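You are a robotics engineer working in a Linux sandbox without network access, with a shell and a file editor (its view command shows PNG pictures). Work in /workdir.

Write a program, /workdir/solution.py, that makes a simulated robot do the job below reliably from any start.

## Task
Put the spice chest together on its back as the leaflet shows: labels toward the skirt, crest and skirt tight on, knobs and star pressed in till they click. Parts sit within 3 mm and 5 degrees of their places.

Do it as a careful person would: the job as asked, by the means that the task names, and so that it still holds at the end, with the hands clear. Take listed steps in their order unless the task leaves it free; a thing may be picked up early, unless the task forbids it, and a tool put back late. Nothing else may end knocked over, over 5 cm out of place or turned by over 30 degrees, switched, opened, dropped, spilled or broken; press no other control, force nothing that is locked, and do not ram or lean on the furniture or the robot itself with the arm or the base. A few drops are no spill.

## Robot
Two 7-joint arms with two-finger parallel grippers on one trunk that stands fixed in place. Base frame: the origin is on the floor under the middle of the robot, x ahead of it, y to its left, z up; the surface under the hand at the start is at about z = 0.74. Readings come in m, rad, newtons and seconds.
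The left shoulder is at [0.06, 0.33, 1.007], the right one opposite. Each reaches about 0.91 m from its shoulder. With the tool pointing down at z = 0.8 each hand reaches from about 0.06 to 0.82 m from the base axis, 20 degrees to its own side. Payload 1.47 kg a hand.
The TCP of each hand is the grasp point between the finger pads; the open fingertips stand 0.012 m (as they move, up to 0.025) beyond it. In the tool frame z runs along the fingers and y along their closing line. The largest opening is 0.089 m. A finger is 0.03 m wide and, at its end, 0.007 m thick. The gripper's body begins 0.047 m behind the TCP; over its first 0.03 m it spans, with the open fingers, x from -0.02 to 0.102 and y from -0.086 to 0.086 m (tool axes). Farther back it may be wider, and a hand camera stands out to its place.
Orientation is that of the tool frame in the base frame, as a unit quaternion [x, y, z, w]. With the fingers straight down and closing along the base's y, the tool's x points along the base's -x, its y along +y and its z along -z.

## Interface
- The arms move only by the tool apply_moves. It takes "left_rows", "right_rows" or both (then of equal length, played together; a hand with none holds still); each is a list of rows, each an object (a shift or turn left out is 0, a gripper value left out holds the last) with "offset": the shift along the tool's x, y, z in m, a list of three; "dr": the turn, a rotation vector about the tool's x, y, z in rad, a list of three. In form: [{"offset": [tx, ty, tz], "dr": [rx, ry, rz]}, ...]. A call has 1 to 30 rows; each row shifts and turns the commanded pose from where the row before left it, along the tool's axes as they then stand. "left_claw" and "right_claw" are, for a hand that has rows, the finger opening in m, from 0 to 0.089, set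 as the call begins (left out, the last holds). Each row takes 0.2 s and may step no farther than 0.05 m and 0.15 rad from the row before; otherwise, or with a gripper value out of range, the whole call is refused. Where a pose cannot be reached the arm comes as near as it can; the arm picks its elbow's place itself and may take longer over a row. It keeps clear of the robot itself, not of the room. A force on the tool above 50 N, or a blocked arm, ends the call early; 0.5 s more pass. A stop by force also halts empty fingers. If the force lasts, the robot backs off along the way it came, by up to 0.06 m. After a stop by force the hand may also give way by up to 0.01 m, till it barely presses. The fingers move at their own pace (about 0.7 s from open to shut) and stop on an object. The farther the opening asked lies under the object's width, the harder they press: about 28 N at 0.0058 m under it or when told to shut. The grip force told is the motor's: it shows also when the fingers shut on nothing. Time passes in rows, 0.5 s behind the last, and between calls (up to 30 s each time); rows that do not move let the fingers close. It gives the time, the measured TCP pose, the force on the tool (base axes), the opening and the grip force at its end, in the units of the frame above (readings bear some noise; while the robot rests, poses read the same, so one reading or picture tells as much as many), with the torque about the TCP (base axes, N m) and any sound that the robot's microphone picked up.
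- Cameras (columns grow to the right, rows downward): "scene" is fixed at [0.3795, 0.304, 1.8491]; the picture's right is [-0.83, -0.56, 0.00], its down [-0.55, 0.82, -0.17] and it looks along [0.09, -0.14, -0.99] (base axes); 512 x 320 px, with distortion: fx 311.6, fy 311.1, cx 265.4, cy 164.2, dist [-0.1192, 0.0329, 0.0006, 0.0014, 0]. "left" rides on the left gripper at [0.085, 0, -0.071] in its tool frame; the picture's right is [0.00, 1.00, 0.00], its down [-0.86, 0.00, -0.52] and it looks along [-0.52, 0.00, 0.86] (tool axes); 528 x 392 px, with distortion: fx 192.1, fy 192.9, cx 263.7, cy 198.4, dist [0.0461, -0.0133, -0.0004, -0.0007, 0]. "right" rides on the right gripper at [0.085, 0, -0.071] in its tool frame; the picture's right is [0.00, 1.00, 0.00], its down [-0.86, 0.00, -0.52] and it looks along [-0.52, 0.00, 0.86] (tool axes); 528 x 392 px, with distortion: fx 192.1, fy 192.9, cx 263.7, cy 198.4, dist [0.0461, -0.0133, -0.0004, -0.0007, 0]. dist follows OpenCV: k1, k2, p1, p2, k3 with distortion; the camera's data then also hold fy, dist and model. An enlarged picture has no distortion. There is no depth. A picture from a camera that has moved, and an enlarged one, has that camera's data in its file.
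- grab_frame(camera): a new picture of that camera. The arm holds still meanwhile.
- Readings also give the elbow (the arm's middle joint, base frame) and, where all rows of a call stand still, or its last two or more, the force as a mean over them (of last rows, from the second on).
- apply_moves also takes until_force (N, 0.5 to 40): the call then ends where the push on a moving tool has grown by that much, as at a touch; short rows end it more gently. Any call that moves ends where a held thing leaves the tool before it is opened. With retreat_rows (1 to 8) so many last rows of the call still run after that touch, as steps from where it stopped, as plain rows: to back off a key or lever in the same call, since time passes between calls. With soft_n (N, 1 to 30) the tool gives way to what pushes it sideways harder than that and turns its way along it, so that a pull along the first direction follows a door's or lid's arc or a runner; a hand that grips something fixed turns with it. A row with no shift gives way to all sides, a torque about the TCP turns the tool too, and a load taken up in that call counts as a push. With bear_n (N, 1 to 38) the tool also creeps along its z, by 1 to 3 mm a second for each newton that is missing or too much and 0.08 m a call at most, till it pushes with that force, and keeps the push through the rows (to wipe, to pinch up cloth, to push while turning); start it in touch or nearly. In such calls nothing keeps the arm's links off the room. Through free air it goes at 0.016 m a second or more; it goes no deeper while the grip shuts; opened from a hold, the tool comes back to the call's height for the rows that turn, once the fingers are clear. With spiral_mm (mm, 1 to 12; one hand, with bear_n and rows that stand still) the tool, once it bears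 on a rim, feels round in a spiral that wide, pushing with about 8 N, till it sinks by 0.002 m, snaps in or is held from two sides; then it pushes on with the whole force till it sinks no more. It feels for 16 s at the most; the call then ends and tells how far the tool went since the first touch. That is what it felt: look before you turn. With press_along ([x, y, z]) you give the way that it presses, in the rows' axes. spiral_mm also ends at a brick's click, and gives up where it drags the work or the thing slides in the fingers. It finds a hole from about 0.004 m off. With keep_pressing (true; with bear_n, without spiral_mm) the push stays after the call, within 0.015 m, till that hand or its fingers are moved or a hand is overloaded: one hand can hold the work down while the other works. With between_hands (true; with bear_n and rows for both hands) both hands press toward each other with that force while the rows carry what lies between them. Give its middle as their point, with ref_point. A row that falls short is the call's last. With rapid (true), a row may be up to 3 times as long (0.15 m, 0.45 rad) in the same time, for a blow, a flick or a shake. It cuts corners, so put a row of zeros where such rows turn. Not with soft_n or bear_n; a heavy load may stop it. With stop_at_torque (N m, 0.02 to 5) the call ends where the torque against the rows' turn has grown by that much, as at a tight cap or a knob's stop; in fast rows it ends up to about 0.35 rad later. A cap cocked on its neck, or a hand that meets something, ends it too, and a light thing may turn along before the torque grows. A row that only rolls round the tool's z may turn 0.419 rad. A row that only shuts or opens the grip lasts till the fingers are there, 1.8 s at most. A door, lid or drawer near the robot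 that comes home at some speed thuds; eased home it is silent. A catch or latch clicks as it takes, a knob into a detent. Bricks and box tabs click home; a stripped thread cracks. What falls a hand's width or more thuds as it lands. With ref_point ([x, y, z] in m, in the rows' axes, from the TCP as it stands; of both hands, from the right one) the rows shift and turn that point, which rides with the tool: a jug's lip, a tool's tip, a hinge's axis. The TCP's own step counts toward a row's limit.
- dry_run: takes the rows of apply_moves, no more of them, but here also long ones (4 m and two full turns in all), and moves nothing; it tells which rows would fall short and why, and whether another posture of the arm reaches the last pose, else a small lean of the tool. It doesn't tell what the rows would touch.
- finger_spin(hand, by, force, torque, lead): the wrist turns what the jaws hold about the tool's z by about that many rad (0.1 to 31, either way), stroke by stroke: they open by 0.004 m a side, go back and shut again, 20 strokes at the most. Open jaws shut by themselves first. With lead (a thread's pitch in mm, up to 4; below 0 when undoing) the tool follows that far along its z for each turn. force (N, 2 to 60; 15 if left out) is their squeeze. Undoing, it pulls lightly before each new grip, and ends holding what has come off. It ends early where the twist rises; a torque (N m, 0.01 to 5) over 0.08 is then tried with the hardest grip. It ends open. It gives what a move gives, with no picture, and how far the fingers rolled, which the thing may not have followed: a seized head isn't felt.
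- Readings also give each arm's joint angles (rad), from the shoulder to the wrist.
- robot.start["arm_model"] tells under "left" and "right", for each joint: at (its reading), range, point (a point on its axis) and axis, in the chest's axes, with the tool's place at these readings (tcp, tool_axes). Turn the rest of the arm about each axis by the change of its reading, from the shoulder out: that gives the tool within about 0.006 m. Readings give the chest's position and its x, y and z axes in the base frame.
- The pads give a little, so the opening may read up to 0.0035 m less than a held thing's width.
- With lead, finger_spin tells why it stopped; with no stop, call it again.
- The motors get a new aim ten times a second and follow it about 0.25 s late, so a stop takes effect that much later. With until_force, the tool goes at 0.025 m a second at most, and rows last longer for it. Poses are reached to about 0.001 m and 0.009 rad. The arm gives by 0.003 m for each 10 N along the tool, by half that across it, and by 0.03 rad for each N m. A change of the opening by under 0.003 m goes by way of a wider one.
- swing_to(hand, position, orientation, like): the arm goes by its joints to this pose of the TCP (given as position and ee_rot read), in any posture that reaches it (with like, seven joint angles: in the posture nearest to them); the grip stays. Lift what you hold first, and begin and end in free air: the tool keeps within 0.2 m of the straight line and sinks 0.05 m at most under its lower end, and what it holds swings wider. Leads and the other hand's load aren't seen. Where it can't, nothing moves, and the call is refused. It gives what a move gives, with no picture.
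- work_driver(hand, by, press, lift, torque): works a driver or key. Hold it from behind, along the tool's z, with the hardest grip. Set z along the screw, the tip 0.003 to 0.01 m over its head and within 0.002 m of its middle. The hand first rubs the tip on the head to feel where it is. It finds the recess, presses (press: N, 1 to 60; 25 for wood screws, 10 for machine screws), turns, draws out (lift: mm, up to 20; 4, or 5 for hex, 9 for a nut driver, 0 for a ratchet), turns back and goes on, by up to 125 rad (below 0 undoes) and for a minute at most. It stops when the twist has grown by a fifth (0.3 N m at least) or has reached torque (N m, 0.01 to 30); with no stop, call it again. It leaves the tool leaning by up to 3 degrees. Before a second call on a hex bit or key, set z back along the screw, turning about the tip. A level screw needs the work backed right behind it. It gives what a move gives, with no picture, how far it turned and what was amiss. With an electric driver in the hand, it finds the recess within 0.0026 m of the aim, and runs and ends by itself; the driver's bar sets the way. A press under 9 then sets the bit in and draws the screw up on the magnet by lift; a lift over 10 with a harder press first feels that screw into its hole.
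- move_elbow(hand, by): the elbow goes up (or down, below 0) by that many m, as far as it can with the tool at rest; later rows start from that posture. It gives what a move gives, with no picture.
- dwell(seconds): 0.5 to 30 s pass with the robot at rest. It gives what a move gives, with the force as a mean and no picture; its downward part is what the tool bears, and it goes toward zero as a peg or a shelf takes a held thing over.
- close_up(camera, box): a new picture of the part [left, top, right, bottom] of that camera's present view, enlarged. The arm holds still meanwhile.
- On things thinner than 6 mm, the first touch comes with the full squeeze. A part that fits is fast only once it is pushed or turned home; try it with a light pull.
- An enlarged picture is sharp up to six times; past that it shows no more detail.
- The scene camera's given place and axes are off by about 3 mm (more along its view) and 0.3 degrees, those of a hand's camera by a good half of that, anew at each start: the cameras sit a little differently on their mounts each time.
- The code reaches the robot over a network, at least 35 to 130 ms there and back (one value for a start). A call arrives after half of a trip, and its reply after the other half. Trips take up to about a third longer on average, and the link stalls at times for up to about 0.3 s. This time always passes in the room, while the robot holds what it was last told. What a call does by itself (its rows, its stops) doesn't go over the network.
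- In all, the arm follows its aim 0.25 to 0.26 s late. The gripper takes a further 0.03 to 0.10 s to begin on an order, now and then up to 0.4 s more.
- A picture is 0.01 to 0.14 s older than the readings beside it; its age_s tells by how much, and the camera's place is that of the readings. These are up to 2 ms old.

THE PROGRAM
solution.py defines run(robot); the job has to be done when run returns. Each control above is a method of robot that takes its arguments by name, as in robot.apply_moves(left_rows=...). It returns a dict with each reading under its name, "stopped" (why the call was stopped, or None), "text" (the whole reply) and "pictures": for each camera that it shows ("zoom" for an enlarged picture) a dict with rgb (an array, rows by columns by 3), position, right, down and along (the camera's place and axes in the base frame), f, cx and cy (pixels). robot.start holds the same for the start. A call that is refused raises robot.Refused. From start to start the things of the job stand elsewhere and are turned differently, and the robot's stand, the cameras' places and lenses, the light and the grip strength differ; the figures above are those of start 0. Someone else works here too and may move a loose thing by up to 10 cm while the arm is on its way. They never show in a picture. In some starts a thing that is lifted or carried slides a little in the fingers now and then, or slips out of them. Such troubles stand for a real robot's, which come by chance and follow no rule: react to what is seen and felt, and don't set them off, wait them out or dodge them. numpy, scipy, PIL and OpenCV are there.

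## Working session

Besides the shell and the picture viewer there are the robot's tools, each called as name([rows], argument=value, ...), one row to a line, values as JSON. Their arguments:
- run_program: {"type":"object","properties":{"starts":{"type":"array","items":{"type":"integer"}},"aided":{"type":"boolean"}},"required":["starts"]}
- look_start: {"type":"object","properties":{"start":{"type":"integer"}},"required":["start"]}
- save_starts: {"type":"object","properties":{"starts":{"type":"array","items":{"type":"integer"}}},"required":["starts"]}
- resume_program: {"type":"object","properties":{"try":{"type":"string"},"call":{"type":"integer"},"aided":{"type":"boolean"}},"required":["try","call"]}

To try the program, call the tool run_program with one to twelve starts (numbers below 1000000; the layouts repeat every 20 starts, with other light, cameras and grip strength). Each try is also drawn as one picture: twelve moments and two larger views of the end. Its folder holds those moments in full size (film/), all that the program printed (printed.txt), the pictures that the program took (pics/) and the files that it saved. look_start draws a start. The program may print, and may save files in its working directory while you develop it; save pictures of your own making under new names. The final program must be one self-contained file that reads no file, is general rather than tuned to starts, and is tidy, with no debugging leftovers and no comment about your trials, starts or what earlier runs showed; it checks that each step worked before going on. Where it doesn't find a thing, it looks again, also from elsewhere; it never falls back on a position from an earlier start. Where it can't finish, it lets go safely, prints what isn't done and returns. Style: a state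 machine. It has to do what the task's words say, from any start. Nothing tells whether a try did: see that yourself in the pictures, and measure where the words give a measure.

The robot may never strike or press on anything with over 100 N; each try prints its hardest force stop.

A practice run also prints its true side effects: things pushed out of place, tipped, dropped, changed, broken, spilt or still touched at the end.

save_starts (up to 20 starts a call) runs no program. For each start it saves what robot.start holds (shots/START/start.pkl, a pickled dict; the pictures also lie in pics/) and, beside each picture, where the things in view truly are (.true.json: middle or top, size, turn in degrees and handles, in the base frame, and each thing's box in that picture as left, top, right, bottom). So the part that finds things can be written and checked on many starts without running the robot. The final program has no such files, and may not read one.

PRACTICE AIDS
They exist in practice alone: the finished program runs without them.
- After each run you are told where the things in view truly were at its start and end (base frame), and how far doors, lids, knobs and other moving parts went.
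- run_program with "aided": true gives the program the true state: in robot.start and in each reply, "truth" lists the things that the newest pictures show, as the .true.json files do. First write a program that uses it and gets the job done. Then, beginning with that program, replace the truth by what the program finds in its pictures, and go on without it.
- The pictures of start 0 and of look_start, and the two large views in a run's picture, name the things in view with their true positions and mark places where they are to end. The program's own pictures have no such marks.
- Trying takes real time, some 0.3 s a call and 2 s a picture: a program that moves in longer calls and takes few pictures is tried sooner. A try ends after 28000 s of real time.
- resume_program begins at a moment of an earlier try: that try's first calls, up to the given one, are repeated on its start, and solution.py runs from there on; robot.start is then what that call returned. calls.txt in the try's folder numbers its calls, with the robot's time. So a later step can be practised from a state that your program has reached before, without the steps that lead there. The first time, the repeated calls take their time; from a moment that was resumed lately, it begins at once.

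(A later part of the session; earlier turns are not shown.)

View /workdir/runs/033_start227/film.png

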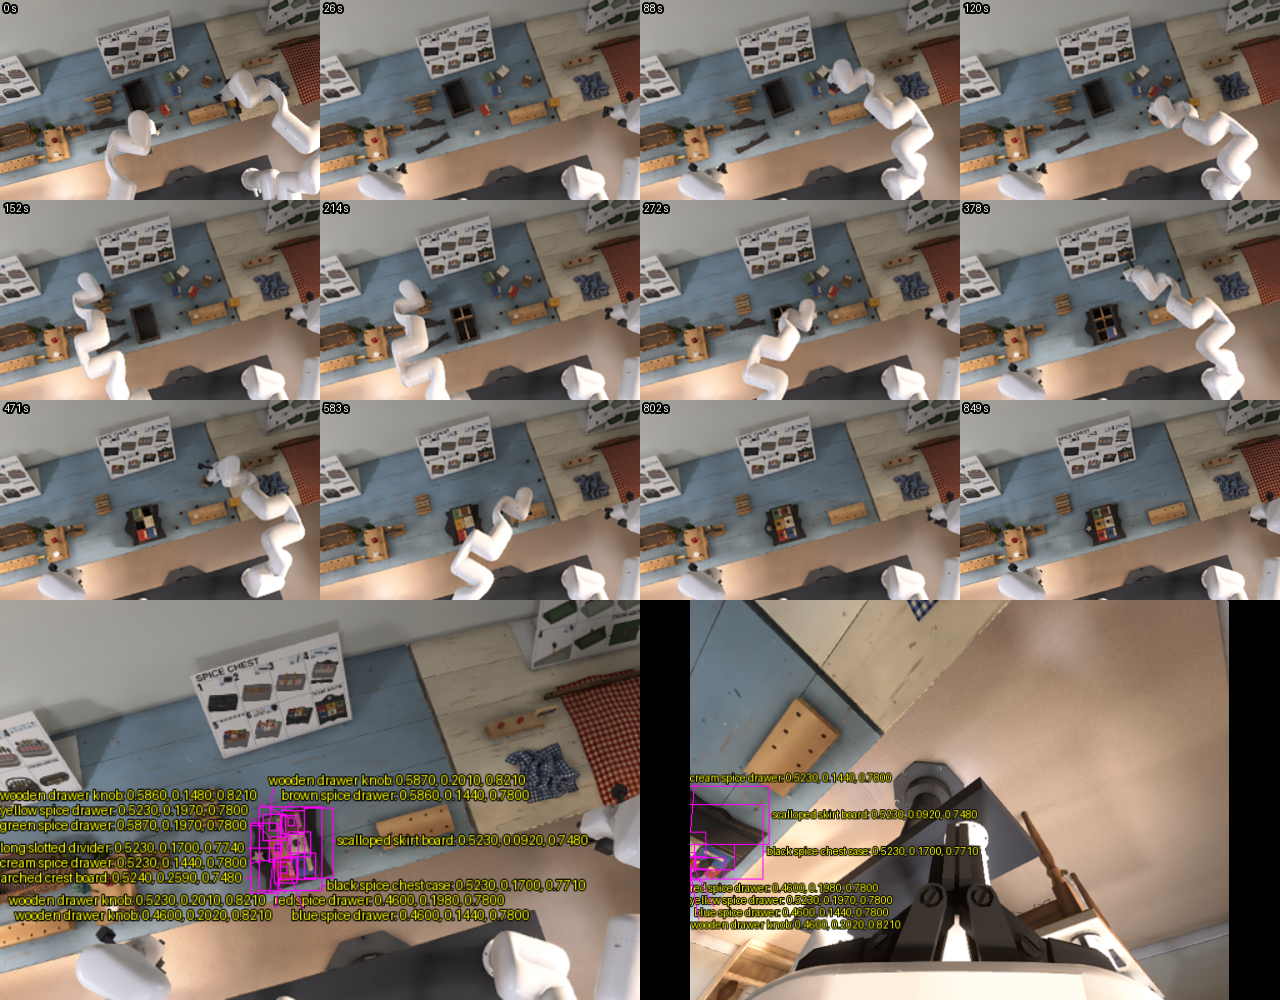

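View /workdir/runs/033_start229/film.png

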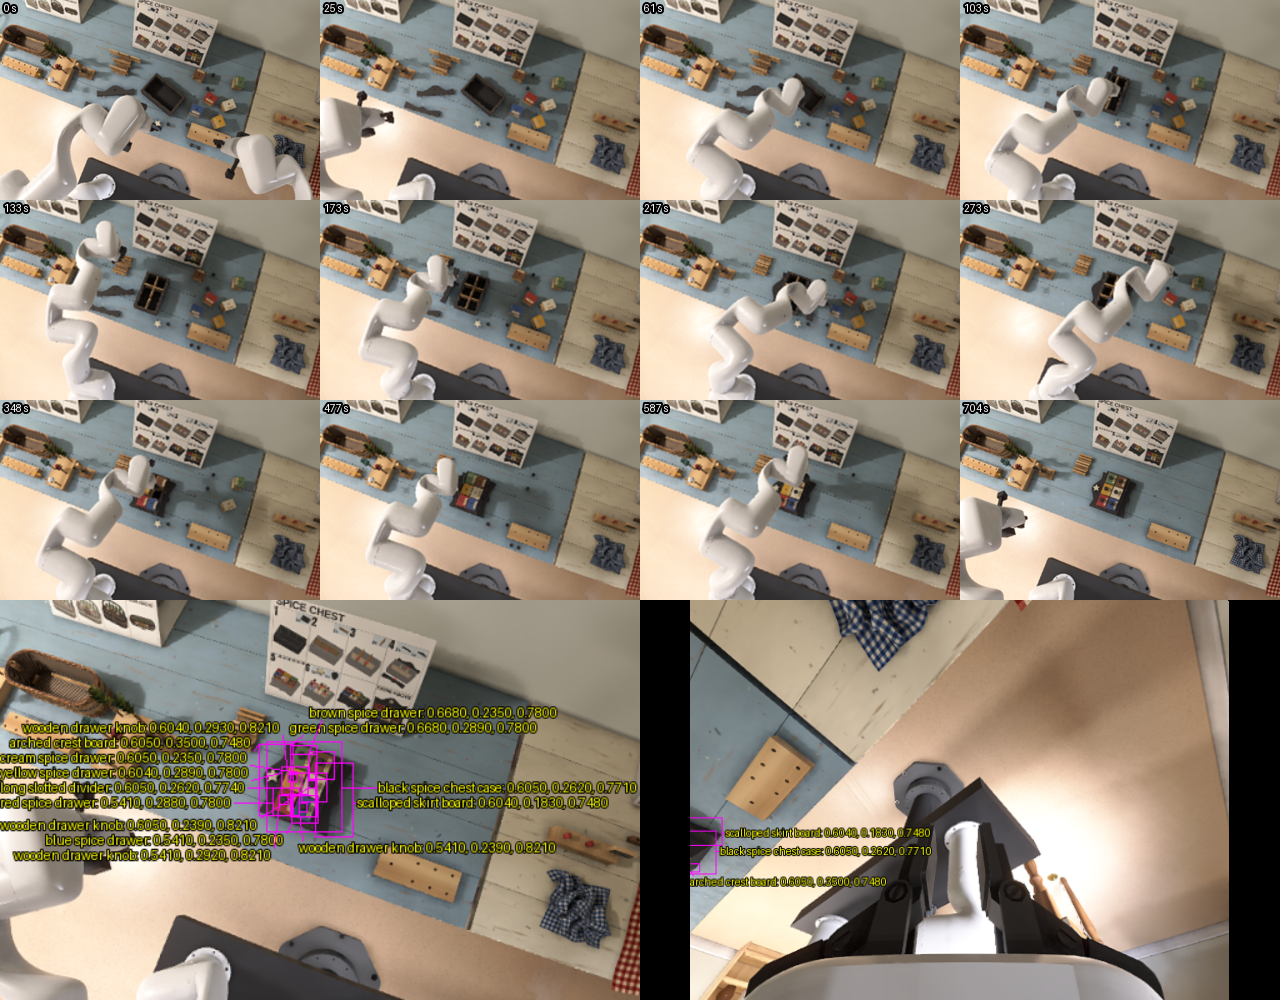

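View /workdir/runs/033_start230/film.png

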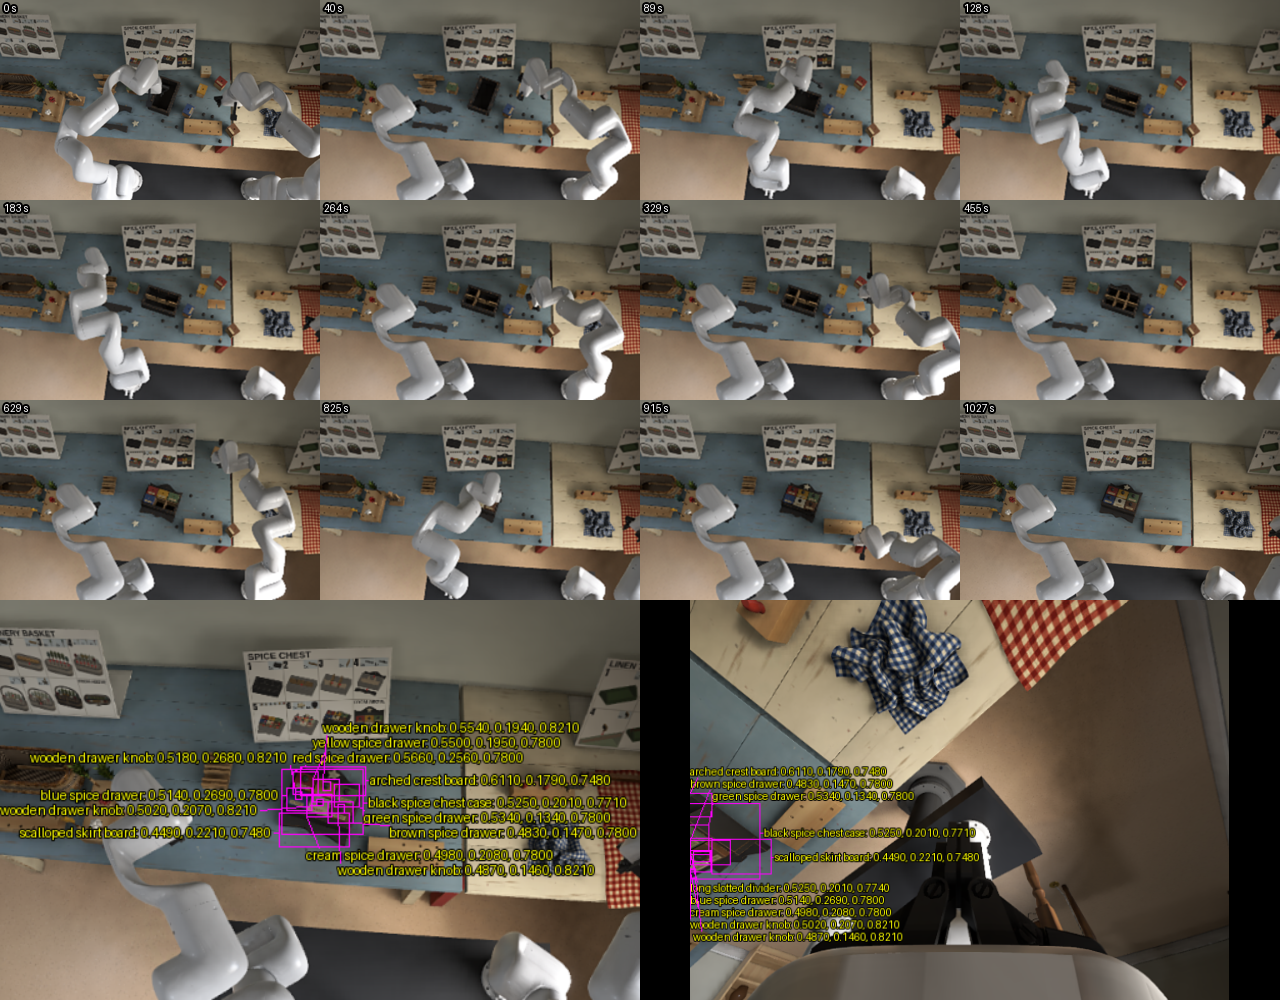

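View /workdir/runs/033_start231/film.png

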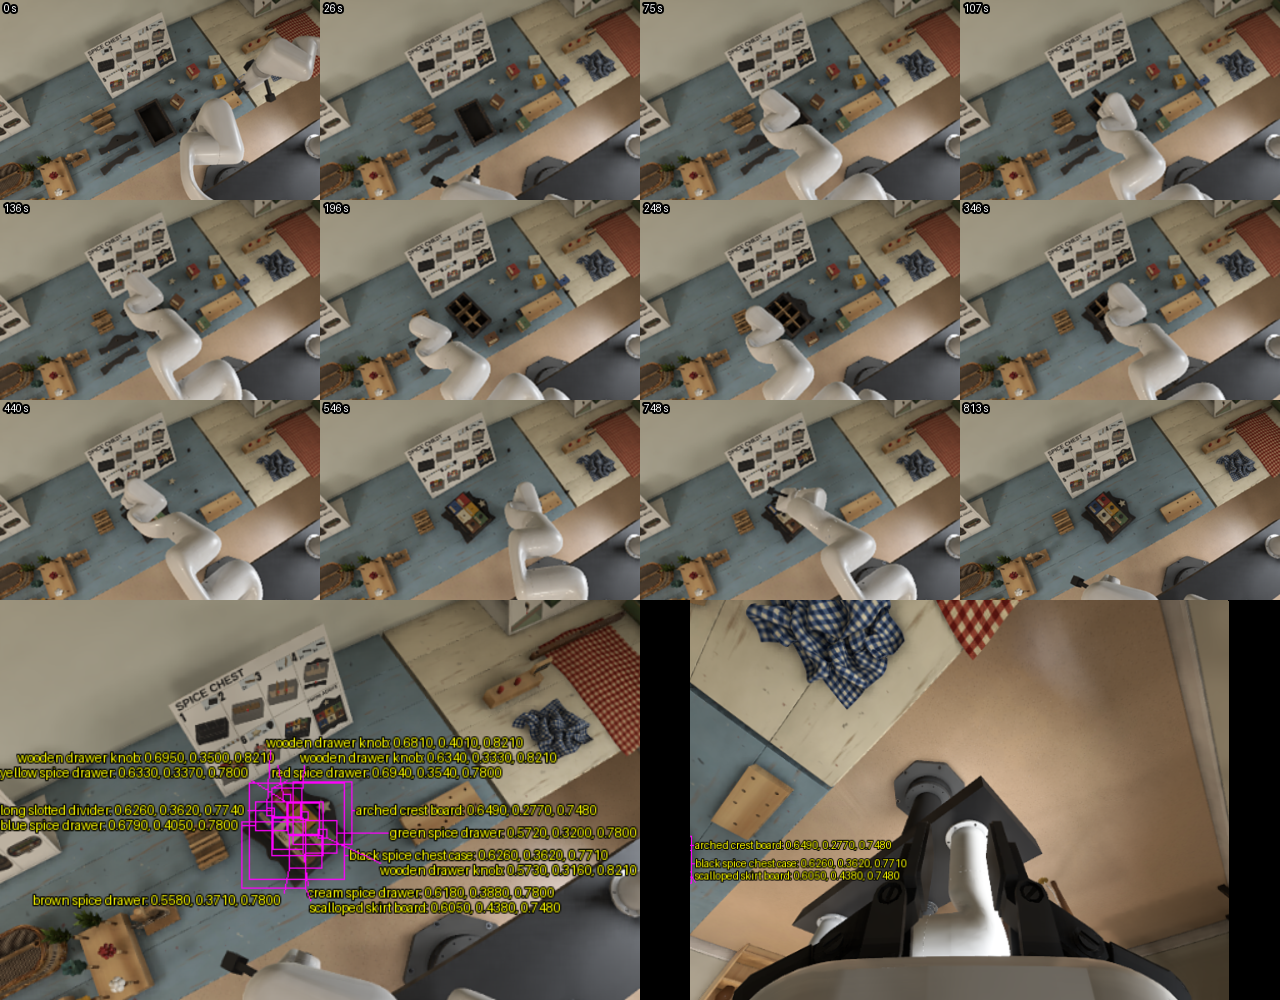

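View /workdir/runs/033_start232/film.png

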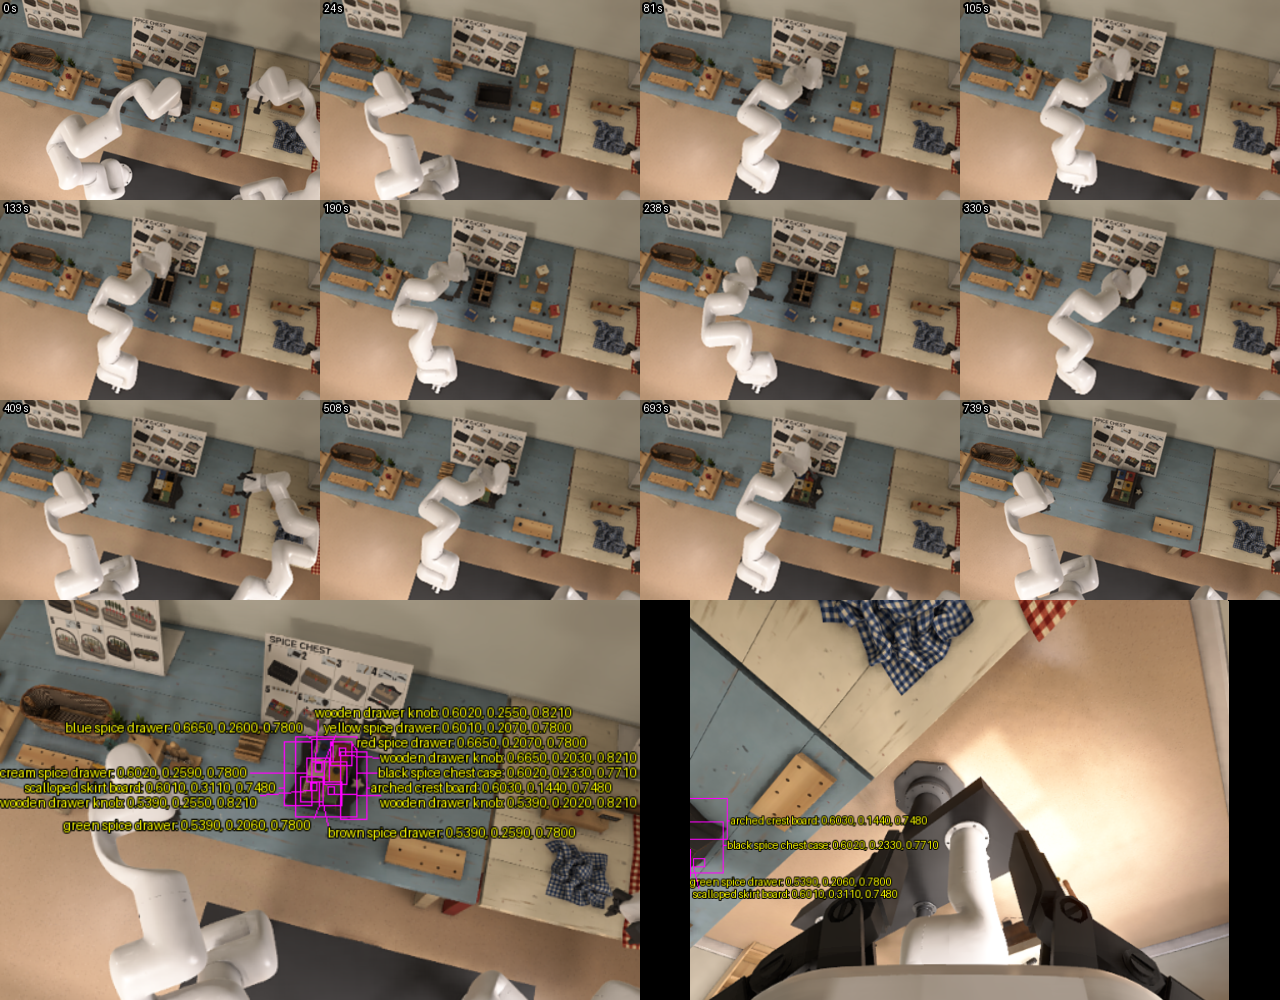

